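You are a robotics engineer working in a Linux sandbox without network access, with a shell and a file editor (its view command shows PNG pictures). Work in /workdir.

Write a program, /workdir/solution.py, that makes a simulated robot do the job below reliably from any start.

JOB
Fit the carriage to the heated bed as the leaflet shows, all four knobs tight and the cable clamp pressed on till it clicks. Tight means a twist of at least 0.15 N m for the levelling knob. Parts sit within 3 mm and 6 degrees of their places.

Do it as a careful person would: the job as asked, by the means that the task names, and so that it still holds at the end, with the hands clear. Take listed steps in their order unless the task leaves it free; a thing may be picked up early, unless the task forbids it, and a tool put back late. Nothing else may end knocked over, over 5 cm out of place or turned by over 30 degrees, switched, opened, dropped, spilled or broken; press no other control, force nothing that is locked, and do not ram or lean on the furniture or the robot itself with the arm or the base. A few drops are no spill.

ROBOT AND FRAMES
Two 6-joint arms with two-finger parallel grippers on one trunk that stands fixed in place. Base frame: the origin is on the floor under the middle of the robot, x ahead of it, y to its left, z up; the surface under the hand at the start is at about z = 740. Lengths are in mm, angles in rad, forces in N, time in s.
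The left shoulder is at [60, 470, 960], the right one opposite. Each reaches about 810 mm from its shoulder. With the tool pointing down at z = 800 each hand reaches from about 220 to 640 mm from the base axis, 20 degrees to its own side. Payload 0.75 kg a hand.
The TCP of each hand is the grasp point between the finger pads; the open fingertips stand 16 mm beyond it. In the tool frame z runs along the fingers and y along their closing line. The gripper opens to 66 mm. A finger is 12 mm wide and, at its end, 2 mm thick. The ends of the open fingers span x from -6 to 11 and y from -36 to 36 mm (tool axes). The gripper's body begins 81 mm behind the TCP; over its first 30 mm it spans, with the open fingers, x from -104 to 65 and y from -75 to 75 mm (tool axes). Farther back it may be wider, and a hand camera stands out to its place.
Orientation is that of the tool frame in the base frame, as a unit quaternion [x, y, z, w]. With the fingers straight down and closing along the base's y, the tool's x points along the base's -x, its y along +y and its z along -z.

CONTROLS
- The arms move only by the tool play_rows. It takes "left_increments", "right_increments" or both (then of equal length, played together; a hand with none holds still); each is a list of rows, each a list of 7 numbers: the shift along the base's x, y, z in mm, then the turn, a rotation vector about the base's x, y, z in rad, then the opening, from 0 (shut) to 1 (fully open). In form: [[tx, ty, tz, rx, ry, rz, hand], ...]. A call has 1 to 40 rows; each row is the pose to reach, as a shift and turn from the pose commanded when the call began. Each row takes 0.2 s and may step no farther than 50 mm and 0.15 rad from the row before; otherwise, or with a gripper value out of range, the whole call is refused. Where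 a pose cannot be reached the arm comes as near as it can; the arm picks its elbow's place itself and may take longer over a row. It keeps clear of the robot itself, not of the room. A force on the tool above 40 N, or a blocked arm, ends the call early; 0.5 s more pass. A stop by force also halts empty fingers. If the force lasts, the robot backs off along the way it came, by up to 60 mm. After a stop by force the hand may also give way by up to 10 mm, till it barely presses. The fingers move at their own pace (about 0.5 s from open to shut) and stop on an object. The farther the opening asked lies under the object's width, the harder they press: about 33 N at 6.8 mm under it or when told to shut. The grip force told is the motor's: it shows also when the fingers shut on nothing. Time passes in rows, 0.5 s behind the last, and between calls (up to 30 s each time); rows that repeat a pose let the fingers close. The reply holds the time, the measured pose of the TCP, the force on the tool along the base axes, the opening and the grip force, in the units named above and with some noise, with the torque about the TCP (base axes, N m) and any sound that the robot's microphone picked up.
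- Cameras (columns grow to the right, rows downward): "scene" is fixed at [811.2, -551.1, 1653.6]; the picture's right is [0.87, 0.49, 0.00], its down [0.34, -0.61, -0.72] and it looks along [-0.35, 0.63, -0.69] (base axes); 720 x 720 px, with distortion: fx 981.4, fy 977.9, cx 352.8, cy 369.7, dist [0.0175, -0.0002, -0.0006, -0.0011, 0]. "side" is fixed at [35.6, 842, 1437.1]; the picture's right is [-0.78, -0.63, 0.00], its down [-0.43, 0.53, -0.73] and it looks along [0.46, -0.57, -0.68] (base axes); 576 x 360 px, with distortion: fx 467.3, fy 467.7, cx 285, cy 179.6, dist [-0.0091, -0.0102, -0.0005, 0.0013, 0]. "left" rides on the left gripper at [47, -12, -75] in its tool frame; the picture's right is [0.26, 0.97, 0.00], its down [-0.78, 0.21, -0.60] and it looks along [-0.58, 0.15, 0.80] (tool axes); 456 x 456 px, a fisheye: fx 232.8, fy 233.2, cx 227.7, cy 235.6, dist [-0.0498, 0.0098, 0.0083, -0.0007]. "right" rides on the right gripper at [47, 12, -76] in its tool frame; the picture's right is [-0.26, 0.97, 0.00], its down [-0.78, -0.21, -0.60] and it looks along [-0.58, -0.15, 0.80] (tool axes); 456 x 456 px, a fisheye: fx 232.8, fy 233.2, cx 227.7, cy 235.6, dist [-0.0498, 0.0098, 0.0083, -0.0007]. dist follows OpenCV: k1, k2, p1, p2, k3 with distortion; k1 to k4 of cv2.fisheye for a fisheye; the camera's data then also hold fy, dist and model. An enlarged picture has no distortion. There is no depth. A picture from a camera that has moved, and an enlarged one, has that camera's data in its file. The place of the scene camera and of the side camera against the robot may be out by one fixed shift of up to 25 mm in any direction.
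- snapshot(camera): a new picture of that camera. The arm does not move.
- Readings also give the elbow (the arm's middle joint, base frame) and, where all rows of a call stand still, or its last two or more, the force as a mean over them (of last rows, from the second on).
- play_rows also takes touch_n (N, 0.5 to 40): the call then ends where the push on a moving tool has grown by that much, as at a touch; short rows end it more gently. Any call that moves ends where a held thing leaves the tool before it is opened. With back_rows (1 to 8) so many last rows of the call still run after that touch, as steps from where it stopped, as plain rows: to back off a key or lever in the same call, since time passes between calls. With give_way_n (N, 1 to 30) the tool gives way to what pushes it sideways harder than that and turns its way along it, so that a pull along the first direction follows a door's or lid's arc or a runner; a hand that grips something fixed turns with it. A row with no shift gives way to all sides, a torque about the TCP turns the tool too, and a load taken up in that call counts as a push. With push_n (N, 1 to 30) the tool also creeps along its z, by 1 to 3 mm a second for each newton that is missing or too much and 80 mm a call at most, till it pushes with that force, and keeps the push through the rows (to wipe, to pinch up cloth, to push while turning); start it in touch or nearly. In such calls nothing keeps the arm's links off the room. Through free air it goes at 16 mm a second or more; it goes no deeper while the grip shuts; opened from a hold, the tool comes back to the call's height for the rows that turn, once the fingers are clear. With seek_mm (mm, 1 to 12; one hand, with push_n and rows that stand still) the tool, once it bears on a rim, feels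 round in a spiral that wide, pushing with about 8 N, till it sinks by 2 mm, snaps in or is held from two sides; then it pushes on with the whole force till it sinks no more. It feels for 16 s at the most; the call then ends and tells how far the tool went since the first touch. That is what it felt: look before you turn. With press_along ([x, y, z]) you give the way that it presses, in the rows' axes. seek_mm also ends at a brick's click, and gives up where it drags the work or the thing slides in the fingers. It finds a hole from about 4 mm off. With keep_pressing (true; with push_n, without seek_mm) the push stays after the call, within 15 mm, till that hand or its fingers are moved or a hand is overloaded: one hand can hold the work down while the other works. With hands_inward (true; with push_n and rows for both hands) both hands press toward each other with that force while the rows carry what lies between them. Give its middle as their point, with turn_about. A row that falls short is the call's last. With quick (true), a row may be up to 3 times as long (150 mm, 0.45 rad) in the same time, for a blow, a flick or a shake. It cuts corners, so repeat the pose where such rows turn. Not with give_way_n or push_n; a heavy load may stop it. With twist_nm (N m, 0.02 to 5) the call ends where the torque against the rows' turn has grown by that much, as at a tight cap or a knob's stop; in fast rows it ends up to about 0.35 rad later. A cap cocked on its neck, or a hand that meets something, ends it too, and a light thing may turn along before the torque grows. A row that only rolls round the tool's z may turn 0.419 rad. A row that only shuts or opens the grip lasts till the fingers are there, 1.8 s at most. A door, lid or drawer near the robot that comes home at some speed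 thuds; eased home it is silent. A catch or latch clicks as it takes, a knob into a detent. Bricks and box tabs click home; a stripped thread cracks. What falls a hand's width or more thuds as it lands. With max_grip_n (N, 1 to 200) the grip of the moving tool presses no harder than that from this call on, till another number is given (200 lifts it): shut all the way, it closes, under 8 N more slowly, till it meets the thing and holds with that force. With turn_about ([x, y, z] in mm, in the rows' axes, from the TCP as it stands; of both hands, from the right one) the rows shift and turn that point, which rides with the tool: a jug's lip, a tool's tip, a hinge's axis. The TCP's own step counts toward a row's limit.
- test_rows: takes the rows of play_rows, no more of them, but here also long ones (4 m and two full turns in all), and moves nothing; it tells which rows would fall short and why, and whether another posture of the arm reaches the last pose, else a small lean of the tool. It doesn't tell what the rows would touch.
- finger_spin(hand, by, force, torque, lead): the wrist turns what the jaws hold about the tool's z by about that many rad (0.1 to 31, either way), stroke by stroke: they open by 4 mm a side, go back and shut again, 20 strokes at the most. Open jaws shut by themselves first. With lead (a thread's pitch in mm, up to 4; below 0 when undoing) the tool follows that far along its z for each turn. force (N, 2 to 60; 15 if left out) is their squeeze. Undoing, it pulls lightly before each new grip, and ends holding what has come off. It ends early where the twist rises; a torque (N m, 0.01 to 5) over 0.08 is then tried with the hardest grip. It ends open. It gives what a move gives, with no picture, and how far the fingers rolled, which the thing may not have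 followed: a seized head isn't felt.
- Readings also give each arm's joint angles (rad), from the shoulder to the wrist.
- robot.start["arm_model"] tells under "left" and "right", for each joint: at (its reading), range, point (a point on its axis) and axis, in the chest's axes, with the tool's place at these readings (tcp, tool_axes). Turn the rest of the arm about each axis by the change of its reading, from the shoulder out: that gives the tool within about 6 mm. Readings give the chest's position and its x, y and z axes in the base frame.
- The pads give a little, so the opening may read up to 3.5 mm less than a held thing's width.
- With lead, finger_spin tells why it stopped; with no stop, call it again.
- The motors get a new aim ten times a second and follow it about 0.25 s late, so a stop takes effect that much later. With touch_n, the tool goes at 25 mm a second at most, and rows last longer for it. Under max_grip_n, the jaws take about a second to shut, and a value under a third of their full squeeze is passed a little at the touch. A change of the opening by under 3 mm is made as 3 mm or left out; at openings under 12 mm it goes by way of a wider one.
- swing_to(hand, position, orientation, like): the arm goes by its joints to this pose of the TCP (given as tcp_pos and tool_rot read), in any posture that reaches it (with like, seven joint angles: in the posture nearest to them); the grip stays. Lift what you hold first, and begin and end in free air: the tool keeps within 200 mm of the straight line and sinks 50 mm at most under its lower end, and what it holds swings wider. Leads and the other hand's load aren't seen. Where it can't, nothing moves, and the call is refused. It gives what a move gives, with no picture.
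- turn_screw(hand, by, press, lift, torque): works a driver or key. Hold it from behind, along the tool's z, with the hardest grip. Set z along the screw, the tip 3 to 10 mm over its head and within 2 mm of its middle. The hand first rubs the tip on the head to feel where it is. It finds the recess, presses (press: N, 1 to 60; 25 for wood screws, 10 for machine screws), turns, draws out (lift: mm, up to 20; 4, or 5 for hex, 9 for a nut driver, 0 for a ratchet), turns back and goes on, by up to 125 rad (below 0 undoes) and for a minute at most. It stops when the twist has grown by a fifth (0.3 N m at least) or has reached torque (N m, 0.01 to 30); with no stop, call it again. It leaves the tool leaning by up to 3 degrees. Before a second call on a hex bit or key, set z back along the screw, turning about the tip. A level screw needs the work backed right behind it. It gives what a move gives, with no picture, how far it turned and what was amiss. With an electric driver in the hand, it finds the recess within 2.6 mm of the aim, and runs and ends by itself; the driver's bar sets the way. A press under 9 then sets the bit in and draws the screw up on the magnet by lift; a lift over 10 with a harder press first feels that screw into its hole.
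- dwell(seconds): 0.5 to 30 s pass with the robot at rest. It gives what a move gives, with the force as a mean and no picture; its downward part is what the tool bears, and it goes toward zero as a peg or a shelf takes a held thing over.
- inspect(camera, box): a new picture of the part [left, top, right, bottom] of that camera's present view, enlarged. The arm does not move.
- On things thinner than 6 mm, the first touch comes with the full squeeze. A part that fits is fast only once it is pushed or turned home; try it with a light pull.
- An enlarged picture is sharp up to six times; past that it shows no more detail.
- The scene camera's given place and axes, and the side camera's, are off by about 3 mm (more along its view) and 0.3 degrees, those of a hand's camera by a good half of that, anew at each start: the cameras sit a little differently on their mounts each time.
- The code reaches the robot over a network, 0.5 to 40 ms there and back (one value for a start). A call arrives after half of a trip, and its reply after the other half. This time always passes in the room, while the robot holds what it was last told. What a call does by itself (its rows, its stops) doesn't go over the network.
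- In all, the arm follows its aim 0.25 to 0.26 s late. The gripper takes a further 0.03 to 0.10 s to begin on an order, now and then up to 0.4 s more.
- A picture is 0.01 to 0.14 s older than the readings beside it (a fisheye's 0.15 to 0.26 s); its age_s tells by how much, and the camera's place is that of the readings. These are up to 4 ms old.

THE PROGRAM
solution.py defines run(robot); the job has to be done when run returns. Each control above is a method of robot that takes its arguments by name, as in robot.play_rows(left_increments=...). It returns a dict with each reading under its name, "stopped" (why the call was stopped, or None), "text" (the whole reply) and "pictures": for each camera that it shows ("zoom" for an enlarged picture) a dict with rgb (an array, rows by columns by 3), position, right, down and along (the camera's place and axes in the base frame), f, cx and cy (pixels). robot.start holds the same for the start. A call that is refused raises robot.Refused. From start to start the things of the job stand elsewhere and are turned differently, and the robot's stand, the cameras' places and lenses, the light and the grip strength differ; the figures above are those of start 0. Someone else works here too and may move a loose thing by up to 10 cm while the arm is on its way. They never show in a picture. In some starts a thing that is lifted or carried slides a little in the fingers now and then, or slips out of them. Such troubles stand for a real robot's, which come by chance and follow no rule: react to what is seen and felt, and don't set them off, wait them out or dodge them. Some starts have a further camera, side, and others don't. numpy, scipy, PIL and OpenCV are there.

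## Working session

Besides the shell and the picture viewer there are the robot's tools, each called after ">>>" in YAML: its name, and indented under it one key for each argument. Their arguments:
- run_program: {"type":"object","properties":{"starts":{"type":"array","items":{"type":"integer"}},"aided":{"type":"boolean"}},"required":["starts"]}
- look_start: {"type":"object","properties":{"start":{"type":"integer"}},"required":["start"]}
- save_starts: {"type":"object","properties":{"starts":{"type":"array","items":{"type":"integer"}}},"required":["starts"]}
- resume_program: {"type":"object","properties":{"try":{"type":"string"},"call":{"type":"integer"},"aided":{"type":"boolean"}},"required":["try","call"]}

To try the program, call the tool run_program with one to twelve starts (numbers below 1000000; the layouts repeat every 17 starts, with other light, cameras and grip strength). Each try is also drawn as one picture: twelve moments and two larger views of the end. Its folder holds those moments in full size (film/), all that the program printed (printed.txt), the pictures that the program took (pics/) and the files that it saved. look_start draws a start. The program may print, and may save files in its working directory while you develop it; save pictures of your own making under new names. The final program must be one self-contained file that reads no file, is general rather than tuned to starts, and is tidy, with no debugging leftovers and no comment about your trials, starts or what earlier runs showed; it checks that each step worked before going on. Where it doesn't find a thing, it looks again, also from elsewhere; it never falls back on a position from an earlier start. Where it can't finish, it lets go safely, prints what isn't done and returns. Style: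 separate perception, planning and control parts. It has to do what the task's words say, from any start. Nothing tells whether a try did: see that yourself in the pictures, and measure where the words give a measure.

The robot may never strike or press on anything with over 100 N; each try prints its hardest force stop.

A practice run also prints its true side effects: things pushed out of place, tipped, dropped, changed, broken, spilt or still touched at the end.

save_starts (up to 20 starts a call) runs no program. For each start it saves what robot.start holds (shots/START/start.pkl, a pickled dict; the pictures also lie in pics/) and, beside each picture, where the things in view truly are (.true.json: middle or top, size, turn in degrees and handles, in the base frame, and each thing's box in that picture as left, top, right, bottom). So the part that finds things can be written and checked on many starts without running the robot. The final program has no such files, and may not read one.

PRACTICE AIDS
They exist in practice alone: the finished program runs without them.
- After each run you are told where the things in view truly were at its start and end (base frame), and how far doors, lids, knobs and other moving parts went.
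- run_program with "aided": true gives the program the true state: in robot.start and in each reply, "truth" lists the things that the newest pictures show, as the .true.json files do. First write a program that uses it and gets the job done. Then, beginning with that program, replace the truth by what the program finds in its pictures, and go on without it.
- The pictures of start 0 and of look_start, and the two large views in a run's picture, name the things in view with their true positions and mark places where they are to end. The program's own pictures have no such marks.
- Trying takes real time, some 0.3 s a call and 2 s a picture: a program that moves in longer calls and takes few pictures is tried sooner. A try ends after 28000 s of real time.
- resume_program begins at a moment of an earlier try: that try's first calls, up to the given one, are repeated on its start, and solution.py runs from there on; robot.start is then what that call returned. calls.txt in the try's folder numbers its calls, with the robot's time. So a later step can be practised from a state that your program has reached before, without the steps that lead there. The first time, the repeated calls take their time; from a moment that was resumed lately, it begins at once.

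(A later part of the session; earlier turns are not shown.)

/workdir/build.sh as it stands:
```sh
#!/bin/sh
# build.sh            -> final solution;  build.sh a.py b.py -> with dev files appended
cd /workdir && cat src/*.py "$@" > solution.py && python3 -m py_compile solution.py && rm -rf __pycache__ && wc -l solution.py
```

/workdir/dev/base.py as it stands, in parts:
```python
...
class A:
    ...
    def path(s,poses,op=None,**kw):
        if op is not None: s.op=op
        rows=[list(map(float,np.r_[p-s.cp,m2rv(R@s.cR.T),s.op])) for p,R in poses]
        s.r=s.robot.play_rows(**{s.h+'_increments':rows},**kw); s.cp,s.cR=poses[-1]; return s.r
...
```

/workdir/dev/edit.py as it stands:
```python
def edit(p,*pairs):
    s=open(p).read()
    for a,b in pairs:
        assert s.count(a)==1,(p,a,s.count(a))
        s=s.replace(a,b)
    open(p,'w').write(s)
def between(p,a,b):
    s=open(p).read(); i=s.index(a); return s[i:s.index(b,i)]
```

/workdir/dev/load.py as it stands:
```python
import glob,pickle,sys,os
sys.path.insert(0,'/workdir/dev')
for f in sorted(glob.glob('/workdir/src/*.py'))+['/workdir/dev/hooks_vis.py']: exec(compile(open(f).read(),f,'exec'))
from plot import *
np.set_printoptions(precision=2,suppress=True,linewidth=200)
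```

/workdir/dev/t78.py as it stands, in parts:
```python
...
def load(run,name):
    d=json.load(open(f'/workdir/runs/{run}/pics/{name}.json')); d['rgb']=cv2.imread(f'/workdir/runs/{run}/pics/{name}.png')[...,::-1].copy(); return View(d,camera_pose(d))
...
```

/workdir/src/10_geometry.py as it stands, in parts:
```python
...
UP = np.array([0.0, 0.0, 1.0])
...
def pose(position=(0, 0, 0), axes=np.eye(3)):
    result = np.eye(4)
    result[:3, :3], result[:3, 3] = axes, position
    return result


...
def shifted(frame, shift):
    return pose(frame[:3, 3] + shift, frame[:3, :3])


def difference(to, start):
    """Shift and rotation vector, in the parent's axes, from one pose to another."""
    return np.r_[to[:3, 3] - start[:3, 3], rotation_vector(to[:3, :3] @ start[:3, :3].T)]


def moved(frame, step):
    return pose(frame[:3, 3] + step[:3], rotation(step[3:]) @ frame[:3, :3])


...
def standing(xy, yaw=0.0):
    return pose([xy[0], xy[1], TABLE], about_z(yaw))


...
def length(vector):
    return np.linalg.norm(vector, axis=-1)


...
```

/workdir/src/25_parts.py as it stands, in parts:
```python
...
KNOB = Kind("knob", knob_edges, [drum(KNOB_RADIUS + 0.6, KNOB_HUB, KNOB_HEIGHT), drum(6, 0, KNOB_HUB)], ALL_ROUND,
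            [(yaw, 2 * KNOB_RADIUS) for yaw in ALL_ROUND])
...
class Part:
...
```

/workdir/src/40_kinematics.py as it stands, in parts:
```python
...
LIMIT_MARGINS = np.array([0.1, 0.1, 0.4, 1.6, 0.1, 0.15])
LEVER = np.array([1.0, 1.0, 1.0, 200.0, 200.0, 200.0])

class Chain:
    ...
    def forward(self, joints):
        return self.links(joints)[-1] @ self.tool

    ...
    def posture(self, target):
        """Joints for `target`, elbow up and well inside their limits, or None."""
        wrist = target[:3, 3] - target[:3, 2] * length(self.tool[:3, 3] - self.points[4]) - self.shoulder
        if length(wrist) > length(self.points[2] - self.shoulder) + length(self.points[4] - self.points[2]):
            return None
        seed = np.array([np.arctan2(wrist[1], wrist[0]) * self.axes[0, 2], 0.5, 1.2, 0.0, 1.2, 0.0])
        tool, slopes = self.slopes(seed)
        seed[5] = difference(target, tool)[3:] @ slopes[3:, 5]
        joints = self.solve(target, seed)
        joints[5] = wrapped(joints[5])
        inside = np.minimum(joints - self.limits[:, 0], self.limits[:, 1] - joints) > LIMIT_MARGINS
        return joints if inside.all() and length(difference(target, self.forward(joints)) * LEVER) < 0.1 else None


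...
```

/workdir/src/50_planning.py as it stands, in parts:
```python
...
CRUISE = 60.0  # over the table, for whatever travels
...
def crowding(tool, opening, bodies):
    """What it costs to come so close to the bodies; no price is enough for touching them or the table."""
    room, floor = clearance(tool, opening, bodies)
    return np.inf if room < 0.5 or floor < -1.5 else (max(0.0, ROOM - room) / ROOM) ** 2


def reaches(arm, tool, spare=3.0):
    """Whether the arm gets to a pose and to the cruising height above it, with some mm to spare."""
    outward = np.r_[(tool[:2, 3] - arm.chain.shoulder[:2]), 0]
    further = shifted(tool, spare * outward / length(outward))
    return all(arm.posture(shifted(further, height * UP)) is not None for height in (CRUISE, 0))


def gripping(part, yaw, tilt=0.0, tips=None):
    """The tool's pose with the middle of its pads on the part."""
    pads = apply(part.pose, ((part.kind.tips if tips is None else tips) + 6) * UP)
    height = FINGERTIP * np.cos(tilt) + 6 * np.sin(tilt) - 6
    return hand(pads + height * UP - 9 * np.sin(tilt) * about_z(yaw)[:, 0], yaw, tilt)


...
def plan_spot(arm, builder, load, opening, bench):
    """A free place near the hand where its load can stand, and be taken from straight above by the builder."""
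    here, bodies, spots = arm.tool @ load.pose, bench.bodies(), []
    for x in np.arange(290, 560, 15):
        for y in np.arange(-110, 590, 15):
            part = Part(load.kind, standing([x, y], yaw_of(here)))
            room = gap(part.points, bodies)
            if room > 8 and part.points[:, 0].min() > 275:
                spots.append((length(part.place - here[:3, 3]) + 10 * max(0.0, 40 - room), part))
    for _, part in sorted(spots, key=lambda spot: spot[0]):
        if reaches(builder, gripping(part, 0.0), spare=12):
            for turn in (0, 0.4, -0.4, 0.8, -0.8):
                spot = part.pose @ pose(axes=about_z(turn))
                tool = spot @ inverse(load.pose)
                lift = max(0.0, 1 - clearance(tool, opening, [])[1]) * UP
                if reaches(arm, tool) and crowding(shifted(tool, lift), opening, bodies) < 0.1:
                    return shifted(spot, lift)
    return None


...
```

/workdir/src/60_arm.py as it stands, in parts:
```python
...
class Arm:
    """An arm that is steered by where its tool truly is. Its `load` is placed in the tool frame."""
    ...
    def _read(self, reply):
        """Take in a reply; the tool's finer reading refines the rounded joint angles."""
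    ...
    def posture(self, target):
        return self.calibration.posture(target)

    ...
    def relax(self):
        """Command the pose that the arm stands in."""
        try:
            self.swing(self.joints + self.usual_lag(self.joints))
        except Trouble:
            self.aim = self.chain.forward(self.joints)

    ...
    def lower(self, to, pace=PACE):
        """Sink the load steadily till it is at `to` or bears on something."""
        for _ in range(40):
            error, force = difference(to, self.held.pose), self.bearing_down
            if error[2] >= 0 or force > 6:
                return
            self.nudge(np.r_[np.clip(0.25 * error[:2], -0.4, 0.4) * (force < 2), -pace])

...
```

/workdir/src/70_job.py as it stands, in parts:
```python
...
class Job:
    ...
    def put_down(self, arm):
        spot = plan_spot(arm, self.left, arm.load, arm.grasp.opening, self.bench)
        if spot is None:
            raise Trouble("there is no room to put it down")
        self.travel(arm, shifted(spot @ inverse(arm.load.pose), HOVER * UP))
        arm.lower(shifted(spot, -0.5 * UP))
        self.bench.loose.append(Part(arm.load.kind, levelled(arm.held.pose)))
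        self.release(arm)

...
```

>>> resume_program:
  try: "053_start10"
  call: 201

```text
start 10: the program ran to its end; ended at 396 s after 29 calls; force stops 0; side effects: hb knob3 is still touched; picture: runs/054_start10/film.png
truly, at the start (base frame, mm): heated bed middle [413.0, 277.0, 758.0], turned -88.0 degrees; bed carriage middle [376.0, 536.0, 752.0], turned -95.0 degrees; silicone spacer middle [339.0, 129.0, 749.0], turned -60.0 degrees; silicone spacer middle [309.0, 39.0, 749.0], turned -115.0 degrees; silicone spacer middle [395.0, 2.0, 749.0], turned -74.0 degrees; silicone spacer middle [369.0, 91.0, 749.0], turned -108.0 degrees; cable clamp middle [515.0, -19.0, 747.0], turned -106.0 degrees; levelling knob middle [432.0, 105.0, 747.0], turned -93.0 degrees; levelling knob middle [452.0, 36.0, 747.0], turned -81.0 degrees; levelling knob middle [590.0, 237.0, 747.0], turned -71.0 degrees; levelling knob middle [604.0, 72.0, 747.0], turned -54.0 degrees; terminal block middle [370.0, -280.0, 750.0], turned -90.0 degrees; plug-in relay middle [370.0, -335.0, 751.0], turned -90.0 degrees; plug-in relay middle [370.0, -390.0, 751.0], turned -90.0 degrees
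truly, at the end (base frame, mm): heated bed middle [413.0, 277.0, 758.0], turned -88.0 degrees; bed carriage middle [376.0, 536.0, 752.0], turned -95.0 degrees; silicone spacer middle [339.0, 129.0, 749.0], turned -60.0 degrees; silicone spacer middle [309.0, 39.0, 749.0], turned -115.0 degrees; silicone spacer middle [395.0, 2.0, 749.0], turned -74.0 degrees; silicone spacer middle [369.0, 91.0, 749.0], turned -108.0 degrees; cable clamp middle [328.0, -30.0, 747.0], turned -140.0 degrees; levelling knob middle [432.0, 105.0, 747.0], turned -93.0 degrees; levelling knob middle [452.0, 36.0, 747.0], turned -81.0 degrees; levelling knob middle [590.0, 237.0, 747.0], turned -71.0 degrees; levelling knob middle [594.0, 4.0, 750.0], turned -57.0 degrees; leaflet middle [803.0, 137.0, 873.0], turned -75.0 degrees; plug-in relay middle [370.0, -390.0, 751.0], turned -90.0 degrees; plug-in relay middle [370.0, -335.0, 751.0], turned -90.0 degrees; terminal block middle [370.0, -280.0, 750.0], turned -90.0 degrees; main board middle [490.0, -370.0, 752.0], turned -90.0 degrees
 15.68 -38.66 -79.28   6.66  78.06] q [ 0.69  1.04  1.04  0.13  0.25 -0.08]
nudge [591.5, 19.2, 777.4] aim [595.44  13.39 781.86] bear 7.0 lag [  8.13  13.4  -36.21 -78.95   5.2   77.75] q [ 0.69  1.04  1.04  0.13  0.25 -0.08]
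nudge [591.4, 19.0, 776.4] aim [595.44  13.39 780.66] bear 7.0 lag [  7.81  13.49 -35.75 -78.64   4.69  77.35] q [ 0.69  1.04  1.04  0.13  0.25 -0.08]
nudge [592.5, 18.0, 777.8] aim [595.44  13.39 779.46] bear 7.7 lag [  6.35  15.63 -35.95 -62.82  13.32  62.68] q [ 0.7   1.05  1.03  0.11  0.24 -0.07]
relax [591.3, 18.2, 777.0] aim [598.48  13.03 805.23] bear -7.1 lag [ -1.22 -34.49  -7.21   7.35  -6.93  -4.73] q [ 0.7   1.04  1.04  0.1   0.24 -0.06]
nudge [591.6, 18.0, 777.6] aim [598.48  13.03 802.83] bear -5.7 lag [ -1.05 -29.52  -6.82   7.34 -11.15  -5.41] q [ 0.7   1.04  1.03  0.1   0.24 -0.07]
nudge [592.4, 17.1, 778.9] aim [598.48  13.03 800.43] bear -4.2 lag [ -1.09 -24.65  -7.95   2.1   -6.2   -0.3 ] q [ 0.7   1.04  1.03  0.11  0.23 -0.07]
nudge [593.0, 16.7, 779.5] aim [598.48  13.03 798.03] bear -2.8 lag [ -1.18 -19.9   -8.19   6.    -7.29  -3.18] q [ 0.7   1.04  1.03  0.11  0.23 -0.07]
nudge [593.0, 16.6, 779.9] aim [598.48  13.03 795.63] bear -1.4 lag [ -1.13 -15.25  -8.66   4.81  -9.84  -4.22] q [ 0.7   1.04  1.03  0.11  0.23 -0.07]
nudge [594.0, 16.2, 780.6] aim [598.48  13.03 793.23] bear -0.1 lag [ -0.6  -10.82  -9.2    4.57  -7.89  -4.3 ] q [ 0.7   1.05  1.03  0.12  0.23 -0.07]
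nudge [594.8, 15.4, 781.4] aim [598.48  13.03 790.83] bear 1.2 lag [ -0.62  -6.51 -10.65  -0.3   -2.61   2.82] q [ 0.7   1.05  1.03  0.12  0.22 -0.08]
nudge [594.3, 15.7, 778.7] aim [598.48  13.03 788.43] bear 1.3 lag [ -0.57  -6.02 -11.65  -1.89  -4.71   4.04] q [ 0.7   1.05  1.03  0.13  0.21 -0.09]
nudge [593.7, 16.7, 773.6] aim [598.48  13.03 786.03] bear 0.4 lag [ -0.2   -9.01 -12.55   1.85  -6.27   1.59] q [ 0.7   1.06  1.03  0.12  0.21 -0.09]
nudge [593.6, 16.7, 771.7] aim [598.48  13.03 783.63] bear 0.7 lag [ -0.25  -7.97 -12.5    2.14  -8.1   -0.38] q [ 0.7   1.06  1.03  0.13  0.21 -0.09]
nudge [594.4, 16.0, 769.0] aim [598.48  13.03 781.23] bear -0.4 lag [ -0.38 -11.89  -6.45   3.9   -7.97  -0.88] q [ 0.7   1.07  1.02  0.13  0.21 -0.09]
nudge [594.0, 16.5, 765.4] aim [598.48  13.03 778.83] bear -0.9 lag [ -0.15 -13.39  -5.59   5.26 -11.56  -3.  ] q [ 0.7   1.08  1.02  0.13  0.21 -0.09]
nudge [594.6, 16.1, 766.3] aim [598.48  13.03 776.43] bear 0.6 lag [ -0.04  -8.42  -6.22   5.22 -11.2   -1.53] q [ 0.7   1.08  1.02  0.13  0.2  -0.09]
```

```bash
cd /workdir && python3 - <<'E'
import sys
sys.path.insert(0,'dev')
from edit import edit
edit('src/70_job.py',
 ('''        arm.lower(shifted(spot, -0.5 * UP))
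''','''        if arm.bearing_down > 3:
            # With the wrist nearly straight, rows leave a lag that would pass for a touch.
            arm.relax()
        arm.lower(shifted(spot, -0.5 * UP))
'''))
E
./build.sh dev/hooks.py dev/x_far.py
```

```text
1982 solution.py
```

>>> run_program:
  starts: [10,6]
  aided: true

```text
start 10: the program ran to its end; ended at 421 s after 219 calls; force stops 0; side effects: none; picture: runs/055_start10/film.png
truly, at the start (base frame, mm): heated bed middle [413.0, 277.0, 758.0], turned -88.0 degrees; bed carriage middle [376.0, 536.0, 752.0], turned -95.0 degrees; silicone spacer middle [339.0, 129.0, 749.0], turned -60.0 degrees; silicone spacer middle [309.0, 39.0, 749.0], turned -115.0 degrees; silicone spacer middle [395.0, 2.0, 749.0], turned -74.0 degrees; silicone spacer middle [369.0, 91.0, 749.0], turned -108.0 degrees; cable clamp middle [515.0, -19.0, 747.0], turned -106.0 degrees; levelling knob middle [432.0, 105.0, 747.0], turned -93.0 degrees; levelling knob middle [452.0, 36.0, 747.0], turned -81.0 degrees; levelling knob middle [590.0, 237.0, 747.0], turned -71.0 degrees; levelling knob middle [604.0, 72.0, 747.0], turned -54.0 degrees; terminal block middle [370.0, -280.0, 750.0], turned -90.0 degrees; plug-in relay middle [370.0, -335.0, 751.0], turned -90.0 degrees; plug-in relay middle [370.0, -390.0, 751.0], turned -90.0 degrees
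truly, at the end (base frame, mm): heated bed middle [413.0, 277.0, 758.0], turned -88.0 degrees; bed carriage middle [376.0, 536.0, 752.0], turned -95.0 degrees; silicone spacer middle [339.0, 129.0, 749.0], turned -60.0 degrees; silicone spacer middle [309.0, 39.0, 749.0], turned -115.0 degrees; silicone spacer middle [395.0, 2.0, 749.0], turned -74.0 degrees; silicone spacer middle [369.0, 91.0, 749.0], turned -108.0 degrees; cable clamp middle [332.0, -33.0, 747.0], turned -121.0 degrees; levelling knob middle [432.0, 105.0, 747.0], turned -93.0 degrees; levelling knob middle [452.0, 36.0, 747.0], turned -81.0 degrees; levelling knob middle [590.0, 237.0, 747.0], turned -71.0 degrees; levelling knob middle [604.0, 72.0, 747.0], turned -54.0 degrees; terminal block middle [370.0, -280.0, 750.0], turned -90.0 degrees; plug-in relay middle [370.0, -335.0, 751.0], turned -90.0 degrees; plug-in relay middle [370.0, -390.0, 751.0], turned -90.0 degrees; main board middle [490.0, -370.0, 752.0], turned -90.0 degrees
cable clamp far at [576.  -8. 740.] T(569,-21,747 y-138 t0)
fetch back cable clamp the arm was stopped on its way
Stopped: the arm was stopped on its way
Stopped: the arm was stopped on its way
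Not done: cable clamp not fitted, spacer not fitted, spacer not fitted, spacer not fitted, spacer not fitted, carriage not fitted, knob not fitted, knob not fitted, knob not fitted, knob not fitted
calls 219 real 376 s

start 6: the program ran to its end; ended at 677 s after 412 calls; force stops 0; side effects: none; picture: runs/055_start6/film.png
truly, at the start (base frame, mm): heated bed middle [474.0, 298.0, 758.0], turned -82.0 degrees; bed carriage middle [491.0, 553.0, 752.0], turned -81.0 degrees; silicone spacer middle [396.0, 85.0, 749.0], turned -70.0 degrees; silicone spacer middle [291.0, 104.0, 749.0], turned -95.0 degrees; silicone spacer middle [446.0, 34.0, 749.0], turned -82.0 degrees; silicone spacer middle [329.0, -11.0, 749.0], turned -71.0 degrees; cable clamp middle [475.0, -76.0, 747.0], turned -78.0 degrees; levelling knob middle [357.0, 157.0, 747.0], turned -78.0 degrees; levelling knob middle [432.0, 139.0, 747.0], turned -121.0 degrees; levelling knob middle [584.0, 101.0, 747.0], turned -85.0 degrees; levelling knob middle [512.0, 26.0, 747.0], turned -88.0 degrees; terminal block middle [370.0, -280.0, 750.0], turned -90.0 degrees; plug-in relay middle [370.0, -335.0, 751.0], turned -90.0 degrees; leaflet middle [741.0, 235.0, 873.0], turned -96.0 degrees; plug-in relay middle [370.0, -390.0, 751.0], turned -90.0 degrees; main board middle [490.0, -370.0, 752.0], turned -90.0 degrees
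truly, at the end (base frame, mm): heated bed middle [474.0, 298.0, 758.0], turned -82.0 degrees; bed carriage middle [491.0, 553.0, 752.0], turned -81.0 degrees; silicone spacer middle [396.0, 85.0, 749.0], turned -70.0 degrees; silicone spacer middle [291.0, 104.0, 749.0], turned -95.0 degrees; silicone spacer middle [573.0, 93.0, 749.0], turned -119.0 degrees; silicone spacer middle [329.0, -11.0, 749.0], turned -71.0 degrees; cable clamp middle [386.0, 17.0, 747.0], turned -115.0 degrees; levelling knob middle [357.0, 157.0, 747.0], turned -78.0 degrees; levelling knob middle [432.0, 139.0, 747.0], turned -121.0 degrees; levelling knob middle [514.0, 121.0, 747.0], turned -102.0 degrees; levelling knob middle [512.0, 26.0, 747.0], turned -88.0 degrees; plug-in relay middle [370.0, -390.0, 751.0], turned -90.0 degrees; plug-in relay middle [370.0, -335.0, 751.0], turned -90.0 degrees; terminal block middle [370.0, -280.0, 750.0], turned -90.0 degrees; main board middle [490.0, -370.0, 752.0], turned -90.0 degrees; controller casing middle [490.0, -530.0, 769.0], turned -90.0 degrees
cable clamp far at [575. -10. 740.] T(565,-20,747 y-139 t0)
[191 320]  gripped right 15.4 tilt 0.95 open 41 yaw 1.09 T(386,17,747 y-115 t0)
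knob far at [583.  -2. 740.] T(576,-10,747 y-103 t0)
fetch back knob the arm was stopped on its way
[306 483]  gripped left 36.0 tilt 0.75 open 52 yaw -0.74 T(512,26,747 y-88 t0)
spacer far at [601.  18. 740.] T(593,10,749 y-108 t0)
[356 579]  gripped left 13.6 tilt 0.80 open 31 yaw -0.24 T(573,93,749 y-119 t0)
Not done: cable clamp not fitted, spacer not fitted, spacer not fitted, spacer not fitted, spacer not fitted, carriage not fitted, knob not fitted, knob not fitted, knob not fitted, knob not fitted
calls 412 real 560 s
```

```bash
cd /workdir && for r in runs/055_*; do echo == $r; grep -E "gripped|lower|TROUBLE|!" $r/trace.txt | cut -c1-130; done
```

```text
== runs/055_start10
[116 213]  gripped right 15.6 tilt 0.80 open 31 yaw 1.31
[162 265]  lower 40 end [-2.35 -1.83 -1.44 -2.43 1.62 -1.02 2.92]
[190 323]  gripped right 15.6 tilt 1.00 open 41 yaw 1.09
[196 340]  TROUBLE in put_down the arm was stopped on its way
[210 392]  lower 8 end [-2.39 5.58 0.14 2.65 0.28 1.39 3.12]
[216 415] TROUBLE in withdraw the arm was stopped on its way
[218 420] TROUBLE in withdraw the arm was stopped on its way
== runs/055_start6
[116 208]  gripped right 15.4 tilt 0.80 open 31 yaw 1.80
[163 262]  lower 40 end [-1.43 -0.02 -0.93 -2.4 1.95 -0.72 3.95]
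[191 320]  gripped right 15.4 tilt 0.95 open 41 yaw 1.09
[203 336]  lower 7 end [ 1.68 2.49 0.7 0.49 -0.28 -0.29 1.9 ]
[235 390]  gripped left 36.0 tilt 0.80 open 52 yaw -0.43
[281 441]  lower 40 end [-3.23 2.18 -3.75 2.57 2.59 0.67 6.06]
[306 483]  gripped left 36.0 tilt 0.75 open 52 yaw -0.74
[327 522]  lower 15 end [-4.29 1.78 -2.02 -0.49 0.72 -1.05 6.55]
[331 533]   TROUBLE in release the arm was stopped on its way
[356 579]  gripped left 13.6 tilt 0.80 open 31 yaw -0.24
[386 617]  lower 24 end [-2.94 1.83 -3.33 1.1 1.79 0.08 6.07]
```

```bash
cd /workdir && cat > dev/t93.py <<'E'
import sys; sys.path.insert(0,'/workdir/dev')
from load import *
def unpack(r): r=dict(r); r['pictures']={c:dict(p,rgb=cv2.imdecode(np.frombuffer(p['rgb'],np.uint8),1)) for c,p in r.get('pictures',{}).items()}; return r
run,side=sys.argv[1:3]; spans=[tuple(map(int,s.split('-'))) for s in sys.argv[3:]]
log=pickle.load(open(f'/workdir/runs/{run}/log.pkl','rb'))[0]
class R: start=unpack(pickle.load(open(f'/workdir/runs/{run}/start.pkl','rb')))
arm=Arm(R,side); print(run)
for n,name,k,r in log[1:]:
    if name=='swing_to' and k['hand']==side: arm.aim=pose(k['position'],Rotation.from_quat(k['orientation']).as_matrix())
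    if name=='play_rows' and side+'_increments' in k: arm.aim=moved(arm.aim,np.array(k[side+'_increments'][-1][:6]))
    if 'left_tcp_pos' not in r: continue
    arm._read(r)
    if any(a<=n<=b for a,b in spans):
        print(n,name,len(k.get(side+'_increments',[])),r.get(side+'_tcp_pos'),'aim',arm.aim[:3,3].round(),'q',arm.joints,'lag',(arm.lag*1e3).round())
        if 'reach' in r['text']: print('     ',[l[:330] for l in r['text'].split('\n') if 'reach' in l])
E
python3 dev/t93.py 055_start10 right 190-201 210-220; python3 dev/t93.py 055_start6 left 306-312 327-336
```

```text
055_start10
190 play_rows 3 [570.9, -28.7, 758.9] aim [575. -26. 770.] q [ 0.63  1.1   0.9   0.51  0.62 -0.78] lag [ -1.  -9. -15.  -2.   7.   7.]
191 play_rows 6 [569.6, -29.9, 821.9] aim [576. -26. 858.] q [ 0.63  0.98  0.92  0.45  0.72 -0.7 ] lag [ -1. -49.  -6.   5.  -3.  -3.]
192 dwell 0 [569.5, -30.0, 822.0] aim [576. -26. 858.] q [ 0.63  0.98  0.92  0.45  0.72 -0.7 ] lag [ -1. -48.  -8.   5.  -3.  -3.]
194 play_rows 20 [333.4, -34.5, 820.3] aim [335. -30. 842.] q [ 0.97  0.48  1.9   0.64  0.17 -0.68] lag [  6. -42.   5. -11. -13.  12.]
195 play_rows 40 [331.4, -29.2, 784.1] aim [334. -30. 782.] q [ 1.02  0.57  1.94 -3.05  0.06  3.05] lag [ -26.    7.   -7. -799.   12.  765.]
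      ['right hand out of reach, approached as far as the arm can: row 38 (row 38: joint 4, 6 at its end (1 is at the shoulder); short by 3.0 mm and 0.017 rad)']
196 swing_to 0 [331.2, -29.4, 783.9] aim [335. -23. 800.] q [ 1.02  0.57  1.94 -3.08  0.06  3.08] lag [  0. -26.  -7.  26.   1. -23.]
197 play_rows 40 [331.3, -27.3, 806.3] aim [335. -22. 828.] q [ 1.02  0.52  1.93 -3.02  0.    3.01] lag [ -1. -39.  -1. -53.   8.  58.]
198 play_rows 39 [331.5, -27.5, 828.0] aim [335. -21. 850.] q [ 1.02  0.46  1.94 -2.97 -0.04  2.97] lag [   3.  -38.   -6. -142.    2.  145.]
199 play_rows 40 [335.4, -27.7, 830.4] aim [340. -25. 838.] q [ 1.01  0.46  1.92 -2.89 -0.06  2.88] lag [ -4.  -8. -11. -24.  -0.  23.]
200 play_rows 40 [342.0, -30.3, 825.1] aim [346. -28. 831.] q [ 0.99  0.48  1.91 -2.67 -0.09  2.66] lag [ -2.  -5.  -9. -33.   3.  35.]
201 play_rows 8 [342.2, -30.3, 825.0] aim [346. -28. 830.] q [ 0.99  0.48  1.91 -2.67 -0.08  2.66] lag [ -3.  -5.  -9. -23.   1.  27.]
210 play_rows 2 [342.7, -37.2, 763.2] aim [345. -35. 765.] q [ 0.99  0.63  1.89 -2.83  0.01  2.83] lag [  -8.    2.   -4. -856.   14.  847.]
211 swing_to 0 [342.0, -36.6, 763.4] aim [347. -31. 779.] q [ 1.    0.63  1.89 -2.84  0.01  2.84] lag [ -2. -25.  -6.   1.   2.  -1.]
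212 play_rows 3 [342.2, -36.6, 763.5] aim [347. -31. 779.] q [ 1.    0.63  1.89 -2.85  0.01  2.85] lag [ -1. -25.  -6.  13.   3. -12.]
213 play_rows 40 [341.9, -35.5, 793.6] aim [347. -29. 815.] q [ 0.99  0.55  1.9  -2.99 -0.06  2.99] lag [ -2. -38.  -3.  45.   4. -46.]
214 play_rows 36 [341.2, -34.8, 818.5] aim [345. -29. 841.] q [ 0.99  0.49  1.9  -3.02 -0.12  3.04] lag [  2. -40.  -4. -53.   4.  36.]
215 play_rows 40 [340.4, -41.4, 824.3] aim [ 311. -171.  907.] q [ 0.99  0.46  1.92 -3.03 -0.14  3.04] lag [-105. -463.  270. -144. -378.  386.]
      ['right hand out of reach, approached as far as the arm can: row 11 (row 11: joint 4, 6 at its end (1 is at the shoulder); short by 3.0 mm and 0.017 rad)']
216 swing_to 0 [339.6, -41.0, 824.2] aim [344. -37. 840.] q [ 0.99  0.46  1.92 -3.   -0.14  3.01] lag [ -0. -26.  -7. -28.   0.  31.]
217 play_rows 40 [334.6, -68.6, 835.1] aim [ 309. -177.  910.] q [ 0.96  0.38  1.98 -3.   -0.2   3.05] lag [ -94. -401.  207. -138. -343.  344.]
      ['right hand out of reach, approached as far as the arm can: row 18 (row 18: joint 6 at its end (1 is at the shoulder); short by 3.0 mm and 0.017 rad)']
218 swing_to 0 [333.5, -68.3, 835.3] aim [338. -64. 849.] q [ 0.96  0.38  1.99 -2.97 -0.2   3.03] lag [ -0. -23.  -9. -26.  -0.  25.]
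219 play_rows 0 [333.6, -68.2, 835.5] aim [338. -64. 849.] q [ 0.96  0.38  1.99 -2.97 -0.2   3.03] lag [  0. -23.  -8. -28.   0.  27.]
055_start6
306 play_rows 3 [579.0, 1.3, 761.8] aim [582.  -3. 774.] q [ 0.73  1.1   0.94  0.06  0.35 -0.08] lag [  1. -12.  -7.   7.  -5.  -8.]
307 play_rows 6 [577.9, 0.0, 819.4] aim [583.  -4. 860.] q [ 0.73  0.99  0.95  0.06  0.45 -0.09] lag [  0. -60.   4.  -3.  -3.   5.]
308 dwell 0 [577.9, 0.1, 819.6] aim [583.  -4. 860.] q [ 0.73  0.99  0.95  0.06  0.45 -0.09] lag [  0. -59.   3.  -3.  -3.   6.]
310 play_rows 39 [511.5, 135.1, 820.6] aim [517. 134. 847.] q [ 0.61  0.58  1.78  1.24  0.1  -1.35] lag [  -0.  -48.   -1. -113.   -5.  113.]
311 play_rows 40 [510.9, 132.7, 786.3] aim [513. 133. 789.] q [ 0.64  0.66  1.77  0.13 -0.04 -0.22] lag [  -7.   -3.    1. -263.  -12.  261.]
312 play_rows 19 [507.9, 135.7, 770.2] aim [515. 134. 777.] q [ 0.62  0.69  1.77 -0.87 -0.08  0.76] lag [ -10.   -2.  -16. -103.  -15.   98.]
327 play_rows 2 [513.0, 132.2, 761.9] aim [514. 132. 759.] q [ 0.62  0.73  1.75 -0.67 -0.11  0.57] lag [ -4.  11.  -7. -43. -12.  35.]
328 swing_to 0 [513.5, 132.0, 762.0] aim [520. 128. 780.] q [ 0.62  0.73  1.75 -0.66 -0.11  0.55] lag [ -0. -29.  -6. -13.   0.  14.]
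329 play_rows 3 [513.7, 132.0, 762.2] aim [520. 128. 780.] q [ 0.62  0.73  1.75 -0.66 -0.11  0.55] lag [  0. -29.  -6. -16.   0.  17.]
330 play_rows 40 [511.4, 132.9, 795.4] aim [518. 128. 834.] q [ 0.64  0.64  1.76  0.73  0.01 -0.82] lag [ -15.  -72.   -4.  218.   49. -228.]
      ['left hand out of reach, approached as far as the arm can: row 33 (row 33: joint 6 at its end (1 is at the shoulder); short by 3.0 mm and 0.017 rad)']
331 swing_to 0 [511.3, 133.0, 795.6] aim [517. 129. 814.] q [ 0.64  0.64  1.76  0.65  0.02 -0.74] lag [  0. -27.  -7.  80.  -2. -77.]
332 play_rows 0 [511.6, 132.9, 795.9] aim [517. 129. 814.] q [ 0.64  0.64  1.76  0.64  0.02 -0.74] lag [  0. -27.  -6.  84.  -2. -81.]
333 play_rows 12 [512.0, 131.3, 813.1] aim [517. 127. 841.] q [ 0.64  0.6   1.76  0.39  0.05 -0.48] lag [  1. -48.  -4. -99.   5. 103.]
334 play_rows 30 [365.5, 482.3, 944.5] aim [369. 484. 958.] q [-0.06 -0.09  2.07  0.04  1.17 -0.12] lag [ -4. -30. -16.   0.   7.   1.]
335 dwell 0 [365.7, 482.4, 944.9] aim [369. 484. 958.] q [-0.06 -0.09  2.07  0.04  1.17 -0.12] lag [ -3. -29. -15.   0.   6.   1.]
```

```bash
cd /workdir && cat > dev/t94.py <<'E'
import pickle,glob,numpy as np,sys
sys.path.insert(0,'/workdir/dev')
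from load import *
out=[]
for f in sorted(glob.glob('/workdir/runs/0[34]*/log.pkl')):
    try: log=pickle.load(open(f,'rb'))[0]
    except Exception as e: continue
    row=[]
    for side in ('left','right'):
        q=np.array([l[3][side+'_joint angles'] for l in log if side+'_joint angles' in l[3]])
        if len(q): row.append('%.2f/%.1f'%(q[:,5].min(),np.abs(q[:,4]).max()))
    out.append(f.split('/')[-2][:3]+f.split('/')[-2][9:]+' '+' '.join(row))
print(' | '.join(out))
class R: start=pickle.load(open('/workdir/shots/16/start.pkl','rb'))
L=Arm(R,'left')
for tilt in (.3,.45,.55,.65,.7,.75,.8):
    row=[]
    for r in range(400,720,30):
        q=L.posture(gripping(Part(KNOB,standing([60+r,470])),0,tilt)); row.append('%5.2f'%q[4] if q is not None else '  -- ')
    print(tilt,' '.join(row))
E
python3 dev/t94.py
```

```text
03018 0.49/0.5 0.71/0.4 | 03022 0.46/0.6 0.78/0.5 | 03023 0.45/0.4 0.79/0.4 | 03025 0.49/0.5 0.72/0.4 | 03118 0.48/0.5 0.73/0.4 | 03123 0.45/0.5 0.89/0.4 | 03234 0.54/0.5 0.78/0.5 | 03236 0.42/0.6 0.77/0.4 | 03237 0.45/0.5 0.83/0.5 | 03238 0.49/0.6 0.88/0.4 | 03341 0.55/0.6 0.67/0.5 | 03343 0.45/0.6 1.45/0.0 | 03344 0.41/0.5 1.45/0.0 | 03345 0.47/0.5 0.08/0.5 | 03441 0.87/0.0 1.43/0.1 | 03547 0.46/0.5 1.45/0.0 | 03548 0.51/0.7 0.49/0.4 | 03549 0.47/0.5 0.53/0.4 | 03567 0.47/0.6 1.45/0.0 | 03647 0.77/0.3 1.46/0.0 | 03747 0.77/0.3 1.46/0.0 | 03847 0.42/0.3 1.46/0.0 | 04056 0.46/0.6 0.77/0.5 | 04057 0.44/0.4 0.81/0.4 | 04058 0.55/0.6 0.68/0.5 | 04059 0.49/0.5 0.72/0.4 | 04060 0.45/0.6 1.45/0.0 | 04061 0.35/0.8 1.46/0.0 | 04062 0.46/0.6 0.09/0.4 | 04063 0.51/0.5 1.45/0.0 | 04064 0.46/0.5 1.45/0.0 | 04065 0.51/0.6 0.50/0.4 | 04066 0.48/0.5 0.46/0.4 | 04084 0.51/0.6 1.46/0.0 | 043118 0.48/0.6 1.45/0.0 | 046120 0.48/0.5 1.46/0.1 | 04765 0.99/0.1 1.48/0.0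 | 048103 0.48/0.5 0.77/0.4 | 048120 0.49/0.5 0.69/0.4 | 04857 0.44/0.5 0.82/0.4 | 04865 0.51/0.4 0.51/0.4 | 04867 0.48/0.6 1.45/0.0 | 04884 0.51/0.6 1.46/0.0
0.3  0.25  0.32  0.39  0.46  0.53  0.61  0.71  0.81  0.95   --    -- 
0.45  0.01  0.08  0.14  0.21  0.28  0.36  0.45  0.54  0.65  0.79   -- 
0.55 -0.16 -0.09 -0.02  0.05  0.12  0.19  0.27  0.36  0.46  0.58   -- 
0.65 -0.34 -0.27 -0.20 -0.12 -0.05  0.02  0.10  0.19  0.28  0.39   -- 
0.7 -0.43 -0.36 -0.28 -0.21 -0.14 -0.06  0.02  0.10  0.20  0.30  0.43
0.75 -0.53 -0.45 -0.37 -0.30 -0.22 -0.15 -0.07  0.02  0.11  0.21  0.33
0.8 -0.62 -0.54 -0.46 -0.38 -0.31 -0.23 -0.15 -0.07  0.02  0.12  0.24
```

```bash
cd /workdir && python3 - <<'E'
import sys
sys.path.insert(0,'dev')
from edit import edit
edit('src/40_kinematics.py',
 ('''LEVER = np.array(''','''LEAST_BEND = 0.22  # of the wrist; where it is straighter, a small move of the tool spins the forearm
LEVER = np.array('''),
 ('''"""Joints for `target`, elbow up and well inside their limits, or None."""''','''"""Joints for `target`, elbow up, wrist bent and well inside their limits, or None."""'''),
 ('''        return joints if inside.all() and length(difference(target, self.forward(joints)) * LEVER) < 0.1 else None
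''','''        exact = length(difference(target, self.forward(joints)) * LEVER) < 0.1
        return joints if exact and inside.all() and joints[4] > LEAST_BEND else None
'''))
edit('src/50_planning.py',
 ('''            for turn in (0, 0.4, -0.4, 0.8, -0.8):
''','''            for turn in (0, 0.4, -0.4, 0.8, -0.8, 1.2, -1.2):
'''),
 ('''                if reaches(arm, tool) and crowding(shifted(tool, lift), opening, bodies) < 0.1:
''','''                easy = reaches(arm, tool) and arm.posture(tool)[4] > 1.5 * LEAST_BEND
                if easy and crowding(shifted(tool, lift), opening, bodies) < 0.1:
'''))
E
sed -n '/^def reaches/,/^def gripping/p' src/50_planning.py; time timeout 575 python3 dev/t91.py 500
```

```text
def reaches(arm, tool, spare=3.0):
    """Whether the arm gets to a pose and to the cruising height above it, with some mm to spare."""
    outward = np.r_[(tool[:2, 3] - arm.chain.shoulder[:2]), 0]
    further = shifted(tool, spare * outward / length(outward))
    return all(arm.posture(shifted(further, height * UP)) is not None for height in (CRUISE, 0))


def gripping(part, yaw, tilt=0.0, tips=None):
[490.03 302.91] 10 [10, 10, 10, 10, 10, 10, 10, 10, 10, 10, 10, 10, 10, 10, 10, 10, 10]
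120 cable clamp [598. -23.] -99 699 neither hand: cable clamp [598. -23.]multiprocessing.pool.RemoteTraceback: 
"""
Traceback (most recent call last):
  File "/workdir/dev/t91.py", line 38, in trial
    p=next((p for p in spares if plan_fetch(L,p,step,b)),None)
  File "/workdir/dev/t91.py", line 38, in <genexpr>
    p=next((p for p in spares if plan_fetch(L,p,step,b)),None)
                                 ~~~~~~~~~~^^^^^^^^^^^^
  File "/workdir/src/50_planning.py", line 89, in plan_fetch
    if plan_seat(arm, load, grasp.opening, step, bench) is not None:
       ~~~~~~~~~^^^^^^^^^^^^^^^^^^^^^^^^^^^^^^^^^^^^^^^
  File "/workdir/src/50_planning.py", line 77, in plan_seat
    if outward < 0.35 and reaches(arm, tool) and abs(arm.posture(tool)[5]) < STROKE:
                                                     ~~~~~~~~~~~~~~~~~^^^
TypeError: 'NoneType' object is not subscriptable
"""

The above exception was the direct cause of the following exception:

Traceback (most recent call last):
  File "/workdir/dev/t91.py", line 53, in <module>
    for info,why,w in pool.imap_unordered(trial,range(N)):
                      ~~~~~~~~~~~~~~~~~~~^^^^^^^^^^^^^^^^
TypeError: 'NoneType' object is not subscriptable

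real	2m26.818s
user	4m50.244s
sys	0m0.145s
```

```bash
cd /workdir && python3 - <<'E'
import sys
sys.path.insert(0,'dev')
from edit import edit
edit('src/50_planning.py',
 ('''    return all(arm.posture(shifted(further, height * UP)) is not None for height in (CRUISE, 0))
''','''    return all(arm.posture(target) is not None for target in (further, shifted(further, CRUISE * UP), tool))
'''))
E
grep -n "posture(" src/*.py; time timeout 578 python3 dev/t91.py 480
```

```text
src/40_kinematics.py:56:    def posture(self, target):
src/40_kinematics.py:106:    def posture(self, target):
src/40_kinematics.py:107:        joints = self.chain.posture(inverse(self.base) @ target)
src/50_planning.py:41:    return all(arm.posture(target) is not None for target in (further, shifted(further, CRUISE * UP), tool))
src/50_planning.py:77:        if outward < 0.35 and reaches(arm, tool) and abs(arm.posture(tool)[5]) < STROKE:
src/50_planning.py:138:                easy = reaches(arm, tool) and arm.posture(tool)[4] > 1.5 * LEAST_BEND
src/50_planning.py:159:    joints = arm.posture(gripping(knob, 0.0, tips=tips))
src/50_planning.py:180:                    joints = arm.posture(tool)
src/60_arm.py:76:    def posture(self, target):
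src/60_arm.py:77:        return self.calibration.posture(target)
src/60_arm.py:81:        joints = self.posture(target)
[490.03 302.91] 10 [10, 10, 10, 10, 10, 10, 10, 10, 10, 10, 10, 10, 10, 10, 10, 10, 10]
120 cable clamp [598. -23.] -99 699 neither hand: cable clamp [598. -23.]
179 knob [653.  79.] -123 710 neither hand: knob [653.  79.]
183 knob [598.   5.] -51 711 neither hand: knob [598.   5.]
189 cable clamp [597.   6.] -112 709 neither hand: cable clamp [597.   6.]
316 cable clamp [607.  14.] -105 712 neither hand: cable clamp [607.  14.]
440 cable clamp [591.  -5.] -101 706 neither hand: cable clamp [591.  -5.]
450 cable clamp [612. -47.] -75 696 neither hand: cable clamp [612. -47.]
failed 7 of 480 worst strain [216 123  92  38   7   1   3]
real	8m33.072s
user	16m52.607s
sys	0m0.364s
```

```bash
cd /workdir && ./build.sh dev/hooks.py dev/x_far.py
```

```text
1985 solution.py
```

>>> run_program:
  starts: [10,6,11]
  aided: true

```text
start 10: the program ran to its end; ended at 756 s after 464 calls; force stops 0; side effects: none; picture: runs/056_start10/film.png
truly, at the start (base frame, mm): heated bed middle [413.0, 277.0, 758.0], turned -88.0 degrees; bed carriage middle [376.0, 536.0, 752.0], turned -95.0 degrees; silicone spacer middle [339.0, 129.0, 749.0], turned -60.0 degrees; silicone spacer middle [309.0, 39.0, 749.0], turned -115.0 degrees; silicone spacer middle [395.0, 2.0, 749.0], turned -74.0 degrees; silicone spacer middle [369.0, 91.0, 749.0], turned -108.0 degrees; cable clamp middle [515.0, -19.0, 747.0], turned -106.0 degrees; levelling knob middle [432.0, 105.0, 747.0], turned -93.0 degrees; levelling knob middle [452.0, 36.0, 747.0], turned -81.0 degrees; levelling knob middle [590.0, 237.0, 747.0], turned -71.0 degrees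; levelling knob middle [604.0, 72.0, 747.0], turned -54.0 degrees; terminal block middle [370.0, -280.0, 750.0], turned -90.0 degrees; plug-in relay middle [370.0, -335.0, 751.0], turned -90.0 degrees; plug-in relay middle [370.0, -390.0, 751.0], turned -90.0 degrees
truly, at the end (base frame, mm): heated bed middle [413.0, 277.0, 758.0], turned -88.0 degrees; bed carriage middle [376.0, 536.0, 752.0], turned -95.0 degrees; silicone spacer middle [339.0, 129.0, 749.0], turned -60.0 degrees; silicone spacer middle [309.0, 39.0, 749.0], turned -115.0 degrees; silicone spacer middle [545.0, 180.0, 749.0], turned -158.0 degrees; silicone spacer middle [369.0, 91.0, 749.0], turned -108.0 degrees; cable clamp middle [329.0, -28.0, 747.0], turned -69.0 degrees; levelling knob middle [432.0, 105.0, 747.0], turned -93.0 degrees; levelling knob middle [452.0, 36.0, 747.0], turned -81.0 degrees; levelling knob middle [590.0, 237.0, 747.0], turned -71.0 degrees; levelling knob middle [514.0, 119.0, 747.0], turned -139.0 degrees; plug-in relay middle [370.0, -390.0, 751.0], turned -90.0 degrees; plug-in relay middle [370.0, -335.0, 751.0], turned -90.0 degrees; terminal block middle [370.0, -280.0, 750.0], turned -90.0 degrees; main board middle [490.0, -370.0, 752.0], turned -90.0 degrees; controller casing middle [490.0, -530.0, 769.0], turned -90.0 degrees
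cable clamp far at [576.  13. 740.] T(569,0,747 y-137 t0)
[197 337]  gripped right 15.6 tilt 1.15 open 41 yaw 1.12 T(329,-28,747 y-69 t0)
knob far at [601.  18. 740.] T(596,7,747 y-71 t0)
[318 510]  gripped left 36.2 tilt 0.75 open 52 yaw -0.70 T(514,119,747 y-139 t0)
spacer far at [590.  12. 740.] T(584,1,749 y-116 t0)
[434 696]  gripped left 13.8 tilt 0.70 open 31 yaw -0.68 T(545,180,749 y-158 t0)
Not done: cable clamp not fitted, spacer not fitted, spacer not fitted, spacer not fitted, spacer not fitted, carriage not fitted, knob not fitted, knob not fitted, knob not fitted, knob not fitted
calls 464 real 640 s

start 6: the program ran to its end; ended at 711 s after 446 calls; force stops 0; side effects: none; picture: runs/056_start6/film.png
truly, at the start (base frame, mm): heated bed middle [474.0, 298.0, 758.0], turned -82.0 degrees; bed carriage middle [491.0, 553.0, 752.0], turned -81.0 degrees; silicone spacer middle [396.0, 85.0, 749.0], turned -70.0 degrees; silicone spacer middle [291.0, 104.0, 749.0], turned -95.0 degrees; silicone spacer middle [446.0, 34.0, 749.0], turned -82.0 degrees; silicone spacer middle [329.0, -11.0, 749.0], turned -71.0 degrees; cable clamp middle [475.0, -76.0, 747.0], turned -78.0 degrees; levelling knob middle [357.0, 157.0, 747.0], turned -78.0 degrees; levelling knob middle [432.0, 139.0, 747.0], turned -121.0 degrees; levelling knob middle [584.0, 101.0, 747.0], turned -85.0 degrees; levelling knob middle [512.0, 26.0, 747.0], turned -88.0 degrees; terminal block middle [370.0, -280.0, 750.0], turned -90.0 degrees; plug-in relay middle [370.0, -335.0, 751.0], turned -90.0 degrees; leaflet middle [741.0, 235.0, 873.0], turned -96.0 degrees; plug-in relay middle [370.0, -390.0, 751.0], turned -90.0 degrees; main board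 middle [490.0, -370.0, 752.0], turned -90.0 degrees
truly, at the end (base frame, mm): heated bed middle [474.0, 298.0, 758.0], turned -82.0 degrees; bed carriage middle [491.0, 553.0, 752.0], turned -81.0 degrees; silicone spacer middle [396.0, 85.0, 749.0], turned -70.0 degrees; silicone spacer middle [291.0, 104.0, 749.0], turned -95.0 degrees; silicone spacer middle [467.0, 60.0, 749.0], turned -68.0 degrees; silicone spacer middle [329.0, -11.0, 749.0], turned -71.0 degrees; cable clamp middle [388.0, 2.0, 747.0], turned -55.0 degrees; levelling knob middle [357.0, 157.0, 747.0], turned -78.0 degrees; levelling knob middle [432.0, 139.0, 747.0], turned -121.0 degrees; levelling knob middle [512.0, 120.0, 747.0], turned -27.0 degrees; levelling knob middle [512.0, 26.0, 747.0], turned -88.0 degrees; plug-in relay middle [370.0, -390.0, 751.0], turned -90.0 degrees; plug-in relay middle [370.0, -335.0, 751.0], turned -90.0 degrees; terminal block middle [370.0, -280.0, 750.0], turned -90.0 degrees; main board middle [490.0, -370.0, 752.0], turned -90.0 degrees; controller casing middle [490.0, -530.0, 769.0], turned -90.0 degrees
cable clamp far at [398.  13. 740.] T(390,6,747 y-75 t0)
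[182 305]  gripped left 15.7 tilt 0.35 open 41 yaw -0.95 T(388,2,747 y-55 t0)
knob far at [583.  -3. 740.] T(575,-11,747 y-73 t0)
[299 466]  gripped left 36.0 tilt 0.75 open 52 yaw -0.74 T(512,26,747 y-88 t0)
spacer far at [602.  18. 740.] T(595,10,749 y-107 t0)
[408 637]  gripped left 13.6 tilt 0.80 open 31 yaw -0.83 T(467,60,749 y-68 t0)
Not done: cable clamp not fitted, spacer not fitted, spacer not fitted, spacer not fitted, spacer not fitted, carriage not fitted, knob not fitted, knob not fitted, knob not fitted, knob not fitted
calls 446 real 599 s

start 11: the program ran to its end; ended at 690 s after 428 calls; force stops 0; side effects: none; picture: runs/056_start11/film.png
truly, at the start (base frame, mm): heated bed middle [416.0, 296.0, 758.0], turned -101.0 degrees; bed carriage middle [398.0, 541.0, 752.0], turned -102.0 degrees; silicone spacer middle [497.0, 68.0, 749.0], turned -92.0 degrees; silicone spacer middle [352.0, 57.0, 749.0], turned -83.0 degrees; silicone spacer middle [418.0, 7.0, 749.0], turned -113.0 degrees; silicone spacer middle [291.0, -67.0, 749.0], turned -77.0 degrees; cable clamp middle [593.0, -49.0, 747.0], turned -125.0 degrees; levelling knob middle [433.0, 110.0, 747.0], turned -76.0 degrees; levelling knob middle [421.0, 53.0, 747.0], turned -88.0 degrees; levelling knob middle [628.0, 143.0, 747.0], turned -74.0 degrees; levelling knob middle [552.0, 118.0, 747.0], turned -86.0 degrees; terminal block middle [370.0, -280.0, 750.0], turned -90.0 degrees; plug-in relay middle [370.0, -335.0, 751.0], turned -90.0 degrees
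truly, at the end (base frame, mm): heated bed middle [416.0, 296.0, 758.0], turned -101.0 degrees; bed carriage middle [398.0, 541.0, 752.0], turned -102.0 degrees; silicone spacer middle [380.0, 147.0, 749.0], turned -16.0 degrees; silicone spacer middle [352.0, 57.0, 749.0], turned -83.0 degrees; silicone spacer middle [418.0, 7.0, 749.0], turned -113.0 degrees; silicone spacer middle [291.0, -67.0, 749.0], turned -77.0 degrees; cable clamp middle [347.0, -16.0, 747.0], turned -159.0 degrees; levelling knob middle [433.0, 110.0, 747.0], turned -76.0 degrees; levelling knob middle [421.0, 53.0, 747.0], turned -88.0 degrees; levelling knob middle [545.0, 192.0, 747.0], turned -52.0 degrees; levelling knob middle [514.0, 131.0, 747.0], turned -86.0 degrees; plug-in relay middle [370.0, -390.0, 751.0], turned -90.0 degrees; plug-in relay middle [370.0, -335.0, 751.0], turned -90.0 degrees; terminal block middle [370.0, -280.0, 750.0], turned -90.0 degrees; main board middle [490.0, -370.0, 752.0], turned -90.0 degrees; controller casing middle [490.0, -530.0, 769.0], turned -90.0 degrees
cable clamp far at [578.  -8. 740.] T(574,-4,747 y-137 t0)
[190 310]  gripped right 15.6 tilt 1.10 open 41 yaw 0.40 T(347,-16,747 y-159 t0)
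knob far at [555. 114. 743.] T(552,118,747 y-86 t0)
[293 469]  gripped left 35.1 tilt 0.15 open 52 yaw -0.20 T(514,131,747 y-86 t0)
spacer far at [601.  18. 740.] T(599,22,749 y-62 t0)
[394 618]  gripped left 13.7 tilt 0.75 open 31 yaw -0.71 T(418,7,749 y-113 t0)
Not done: cable clamp not fitted, spacer not fitted, spacer not fitted, spacer not fitted, spacer not fitted, carriage not fitted, knob not fitted, knob not fitted, knob not fitted, knob not fitted
calls 428 real 585 s
```

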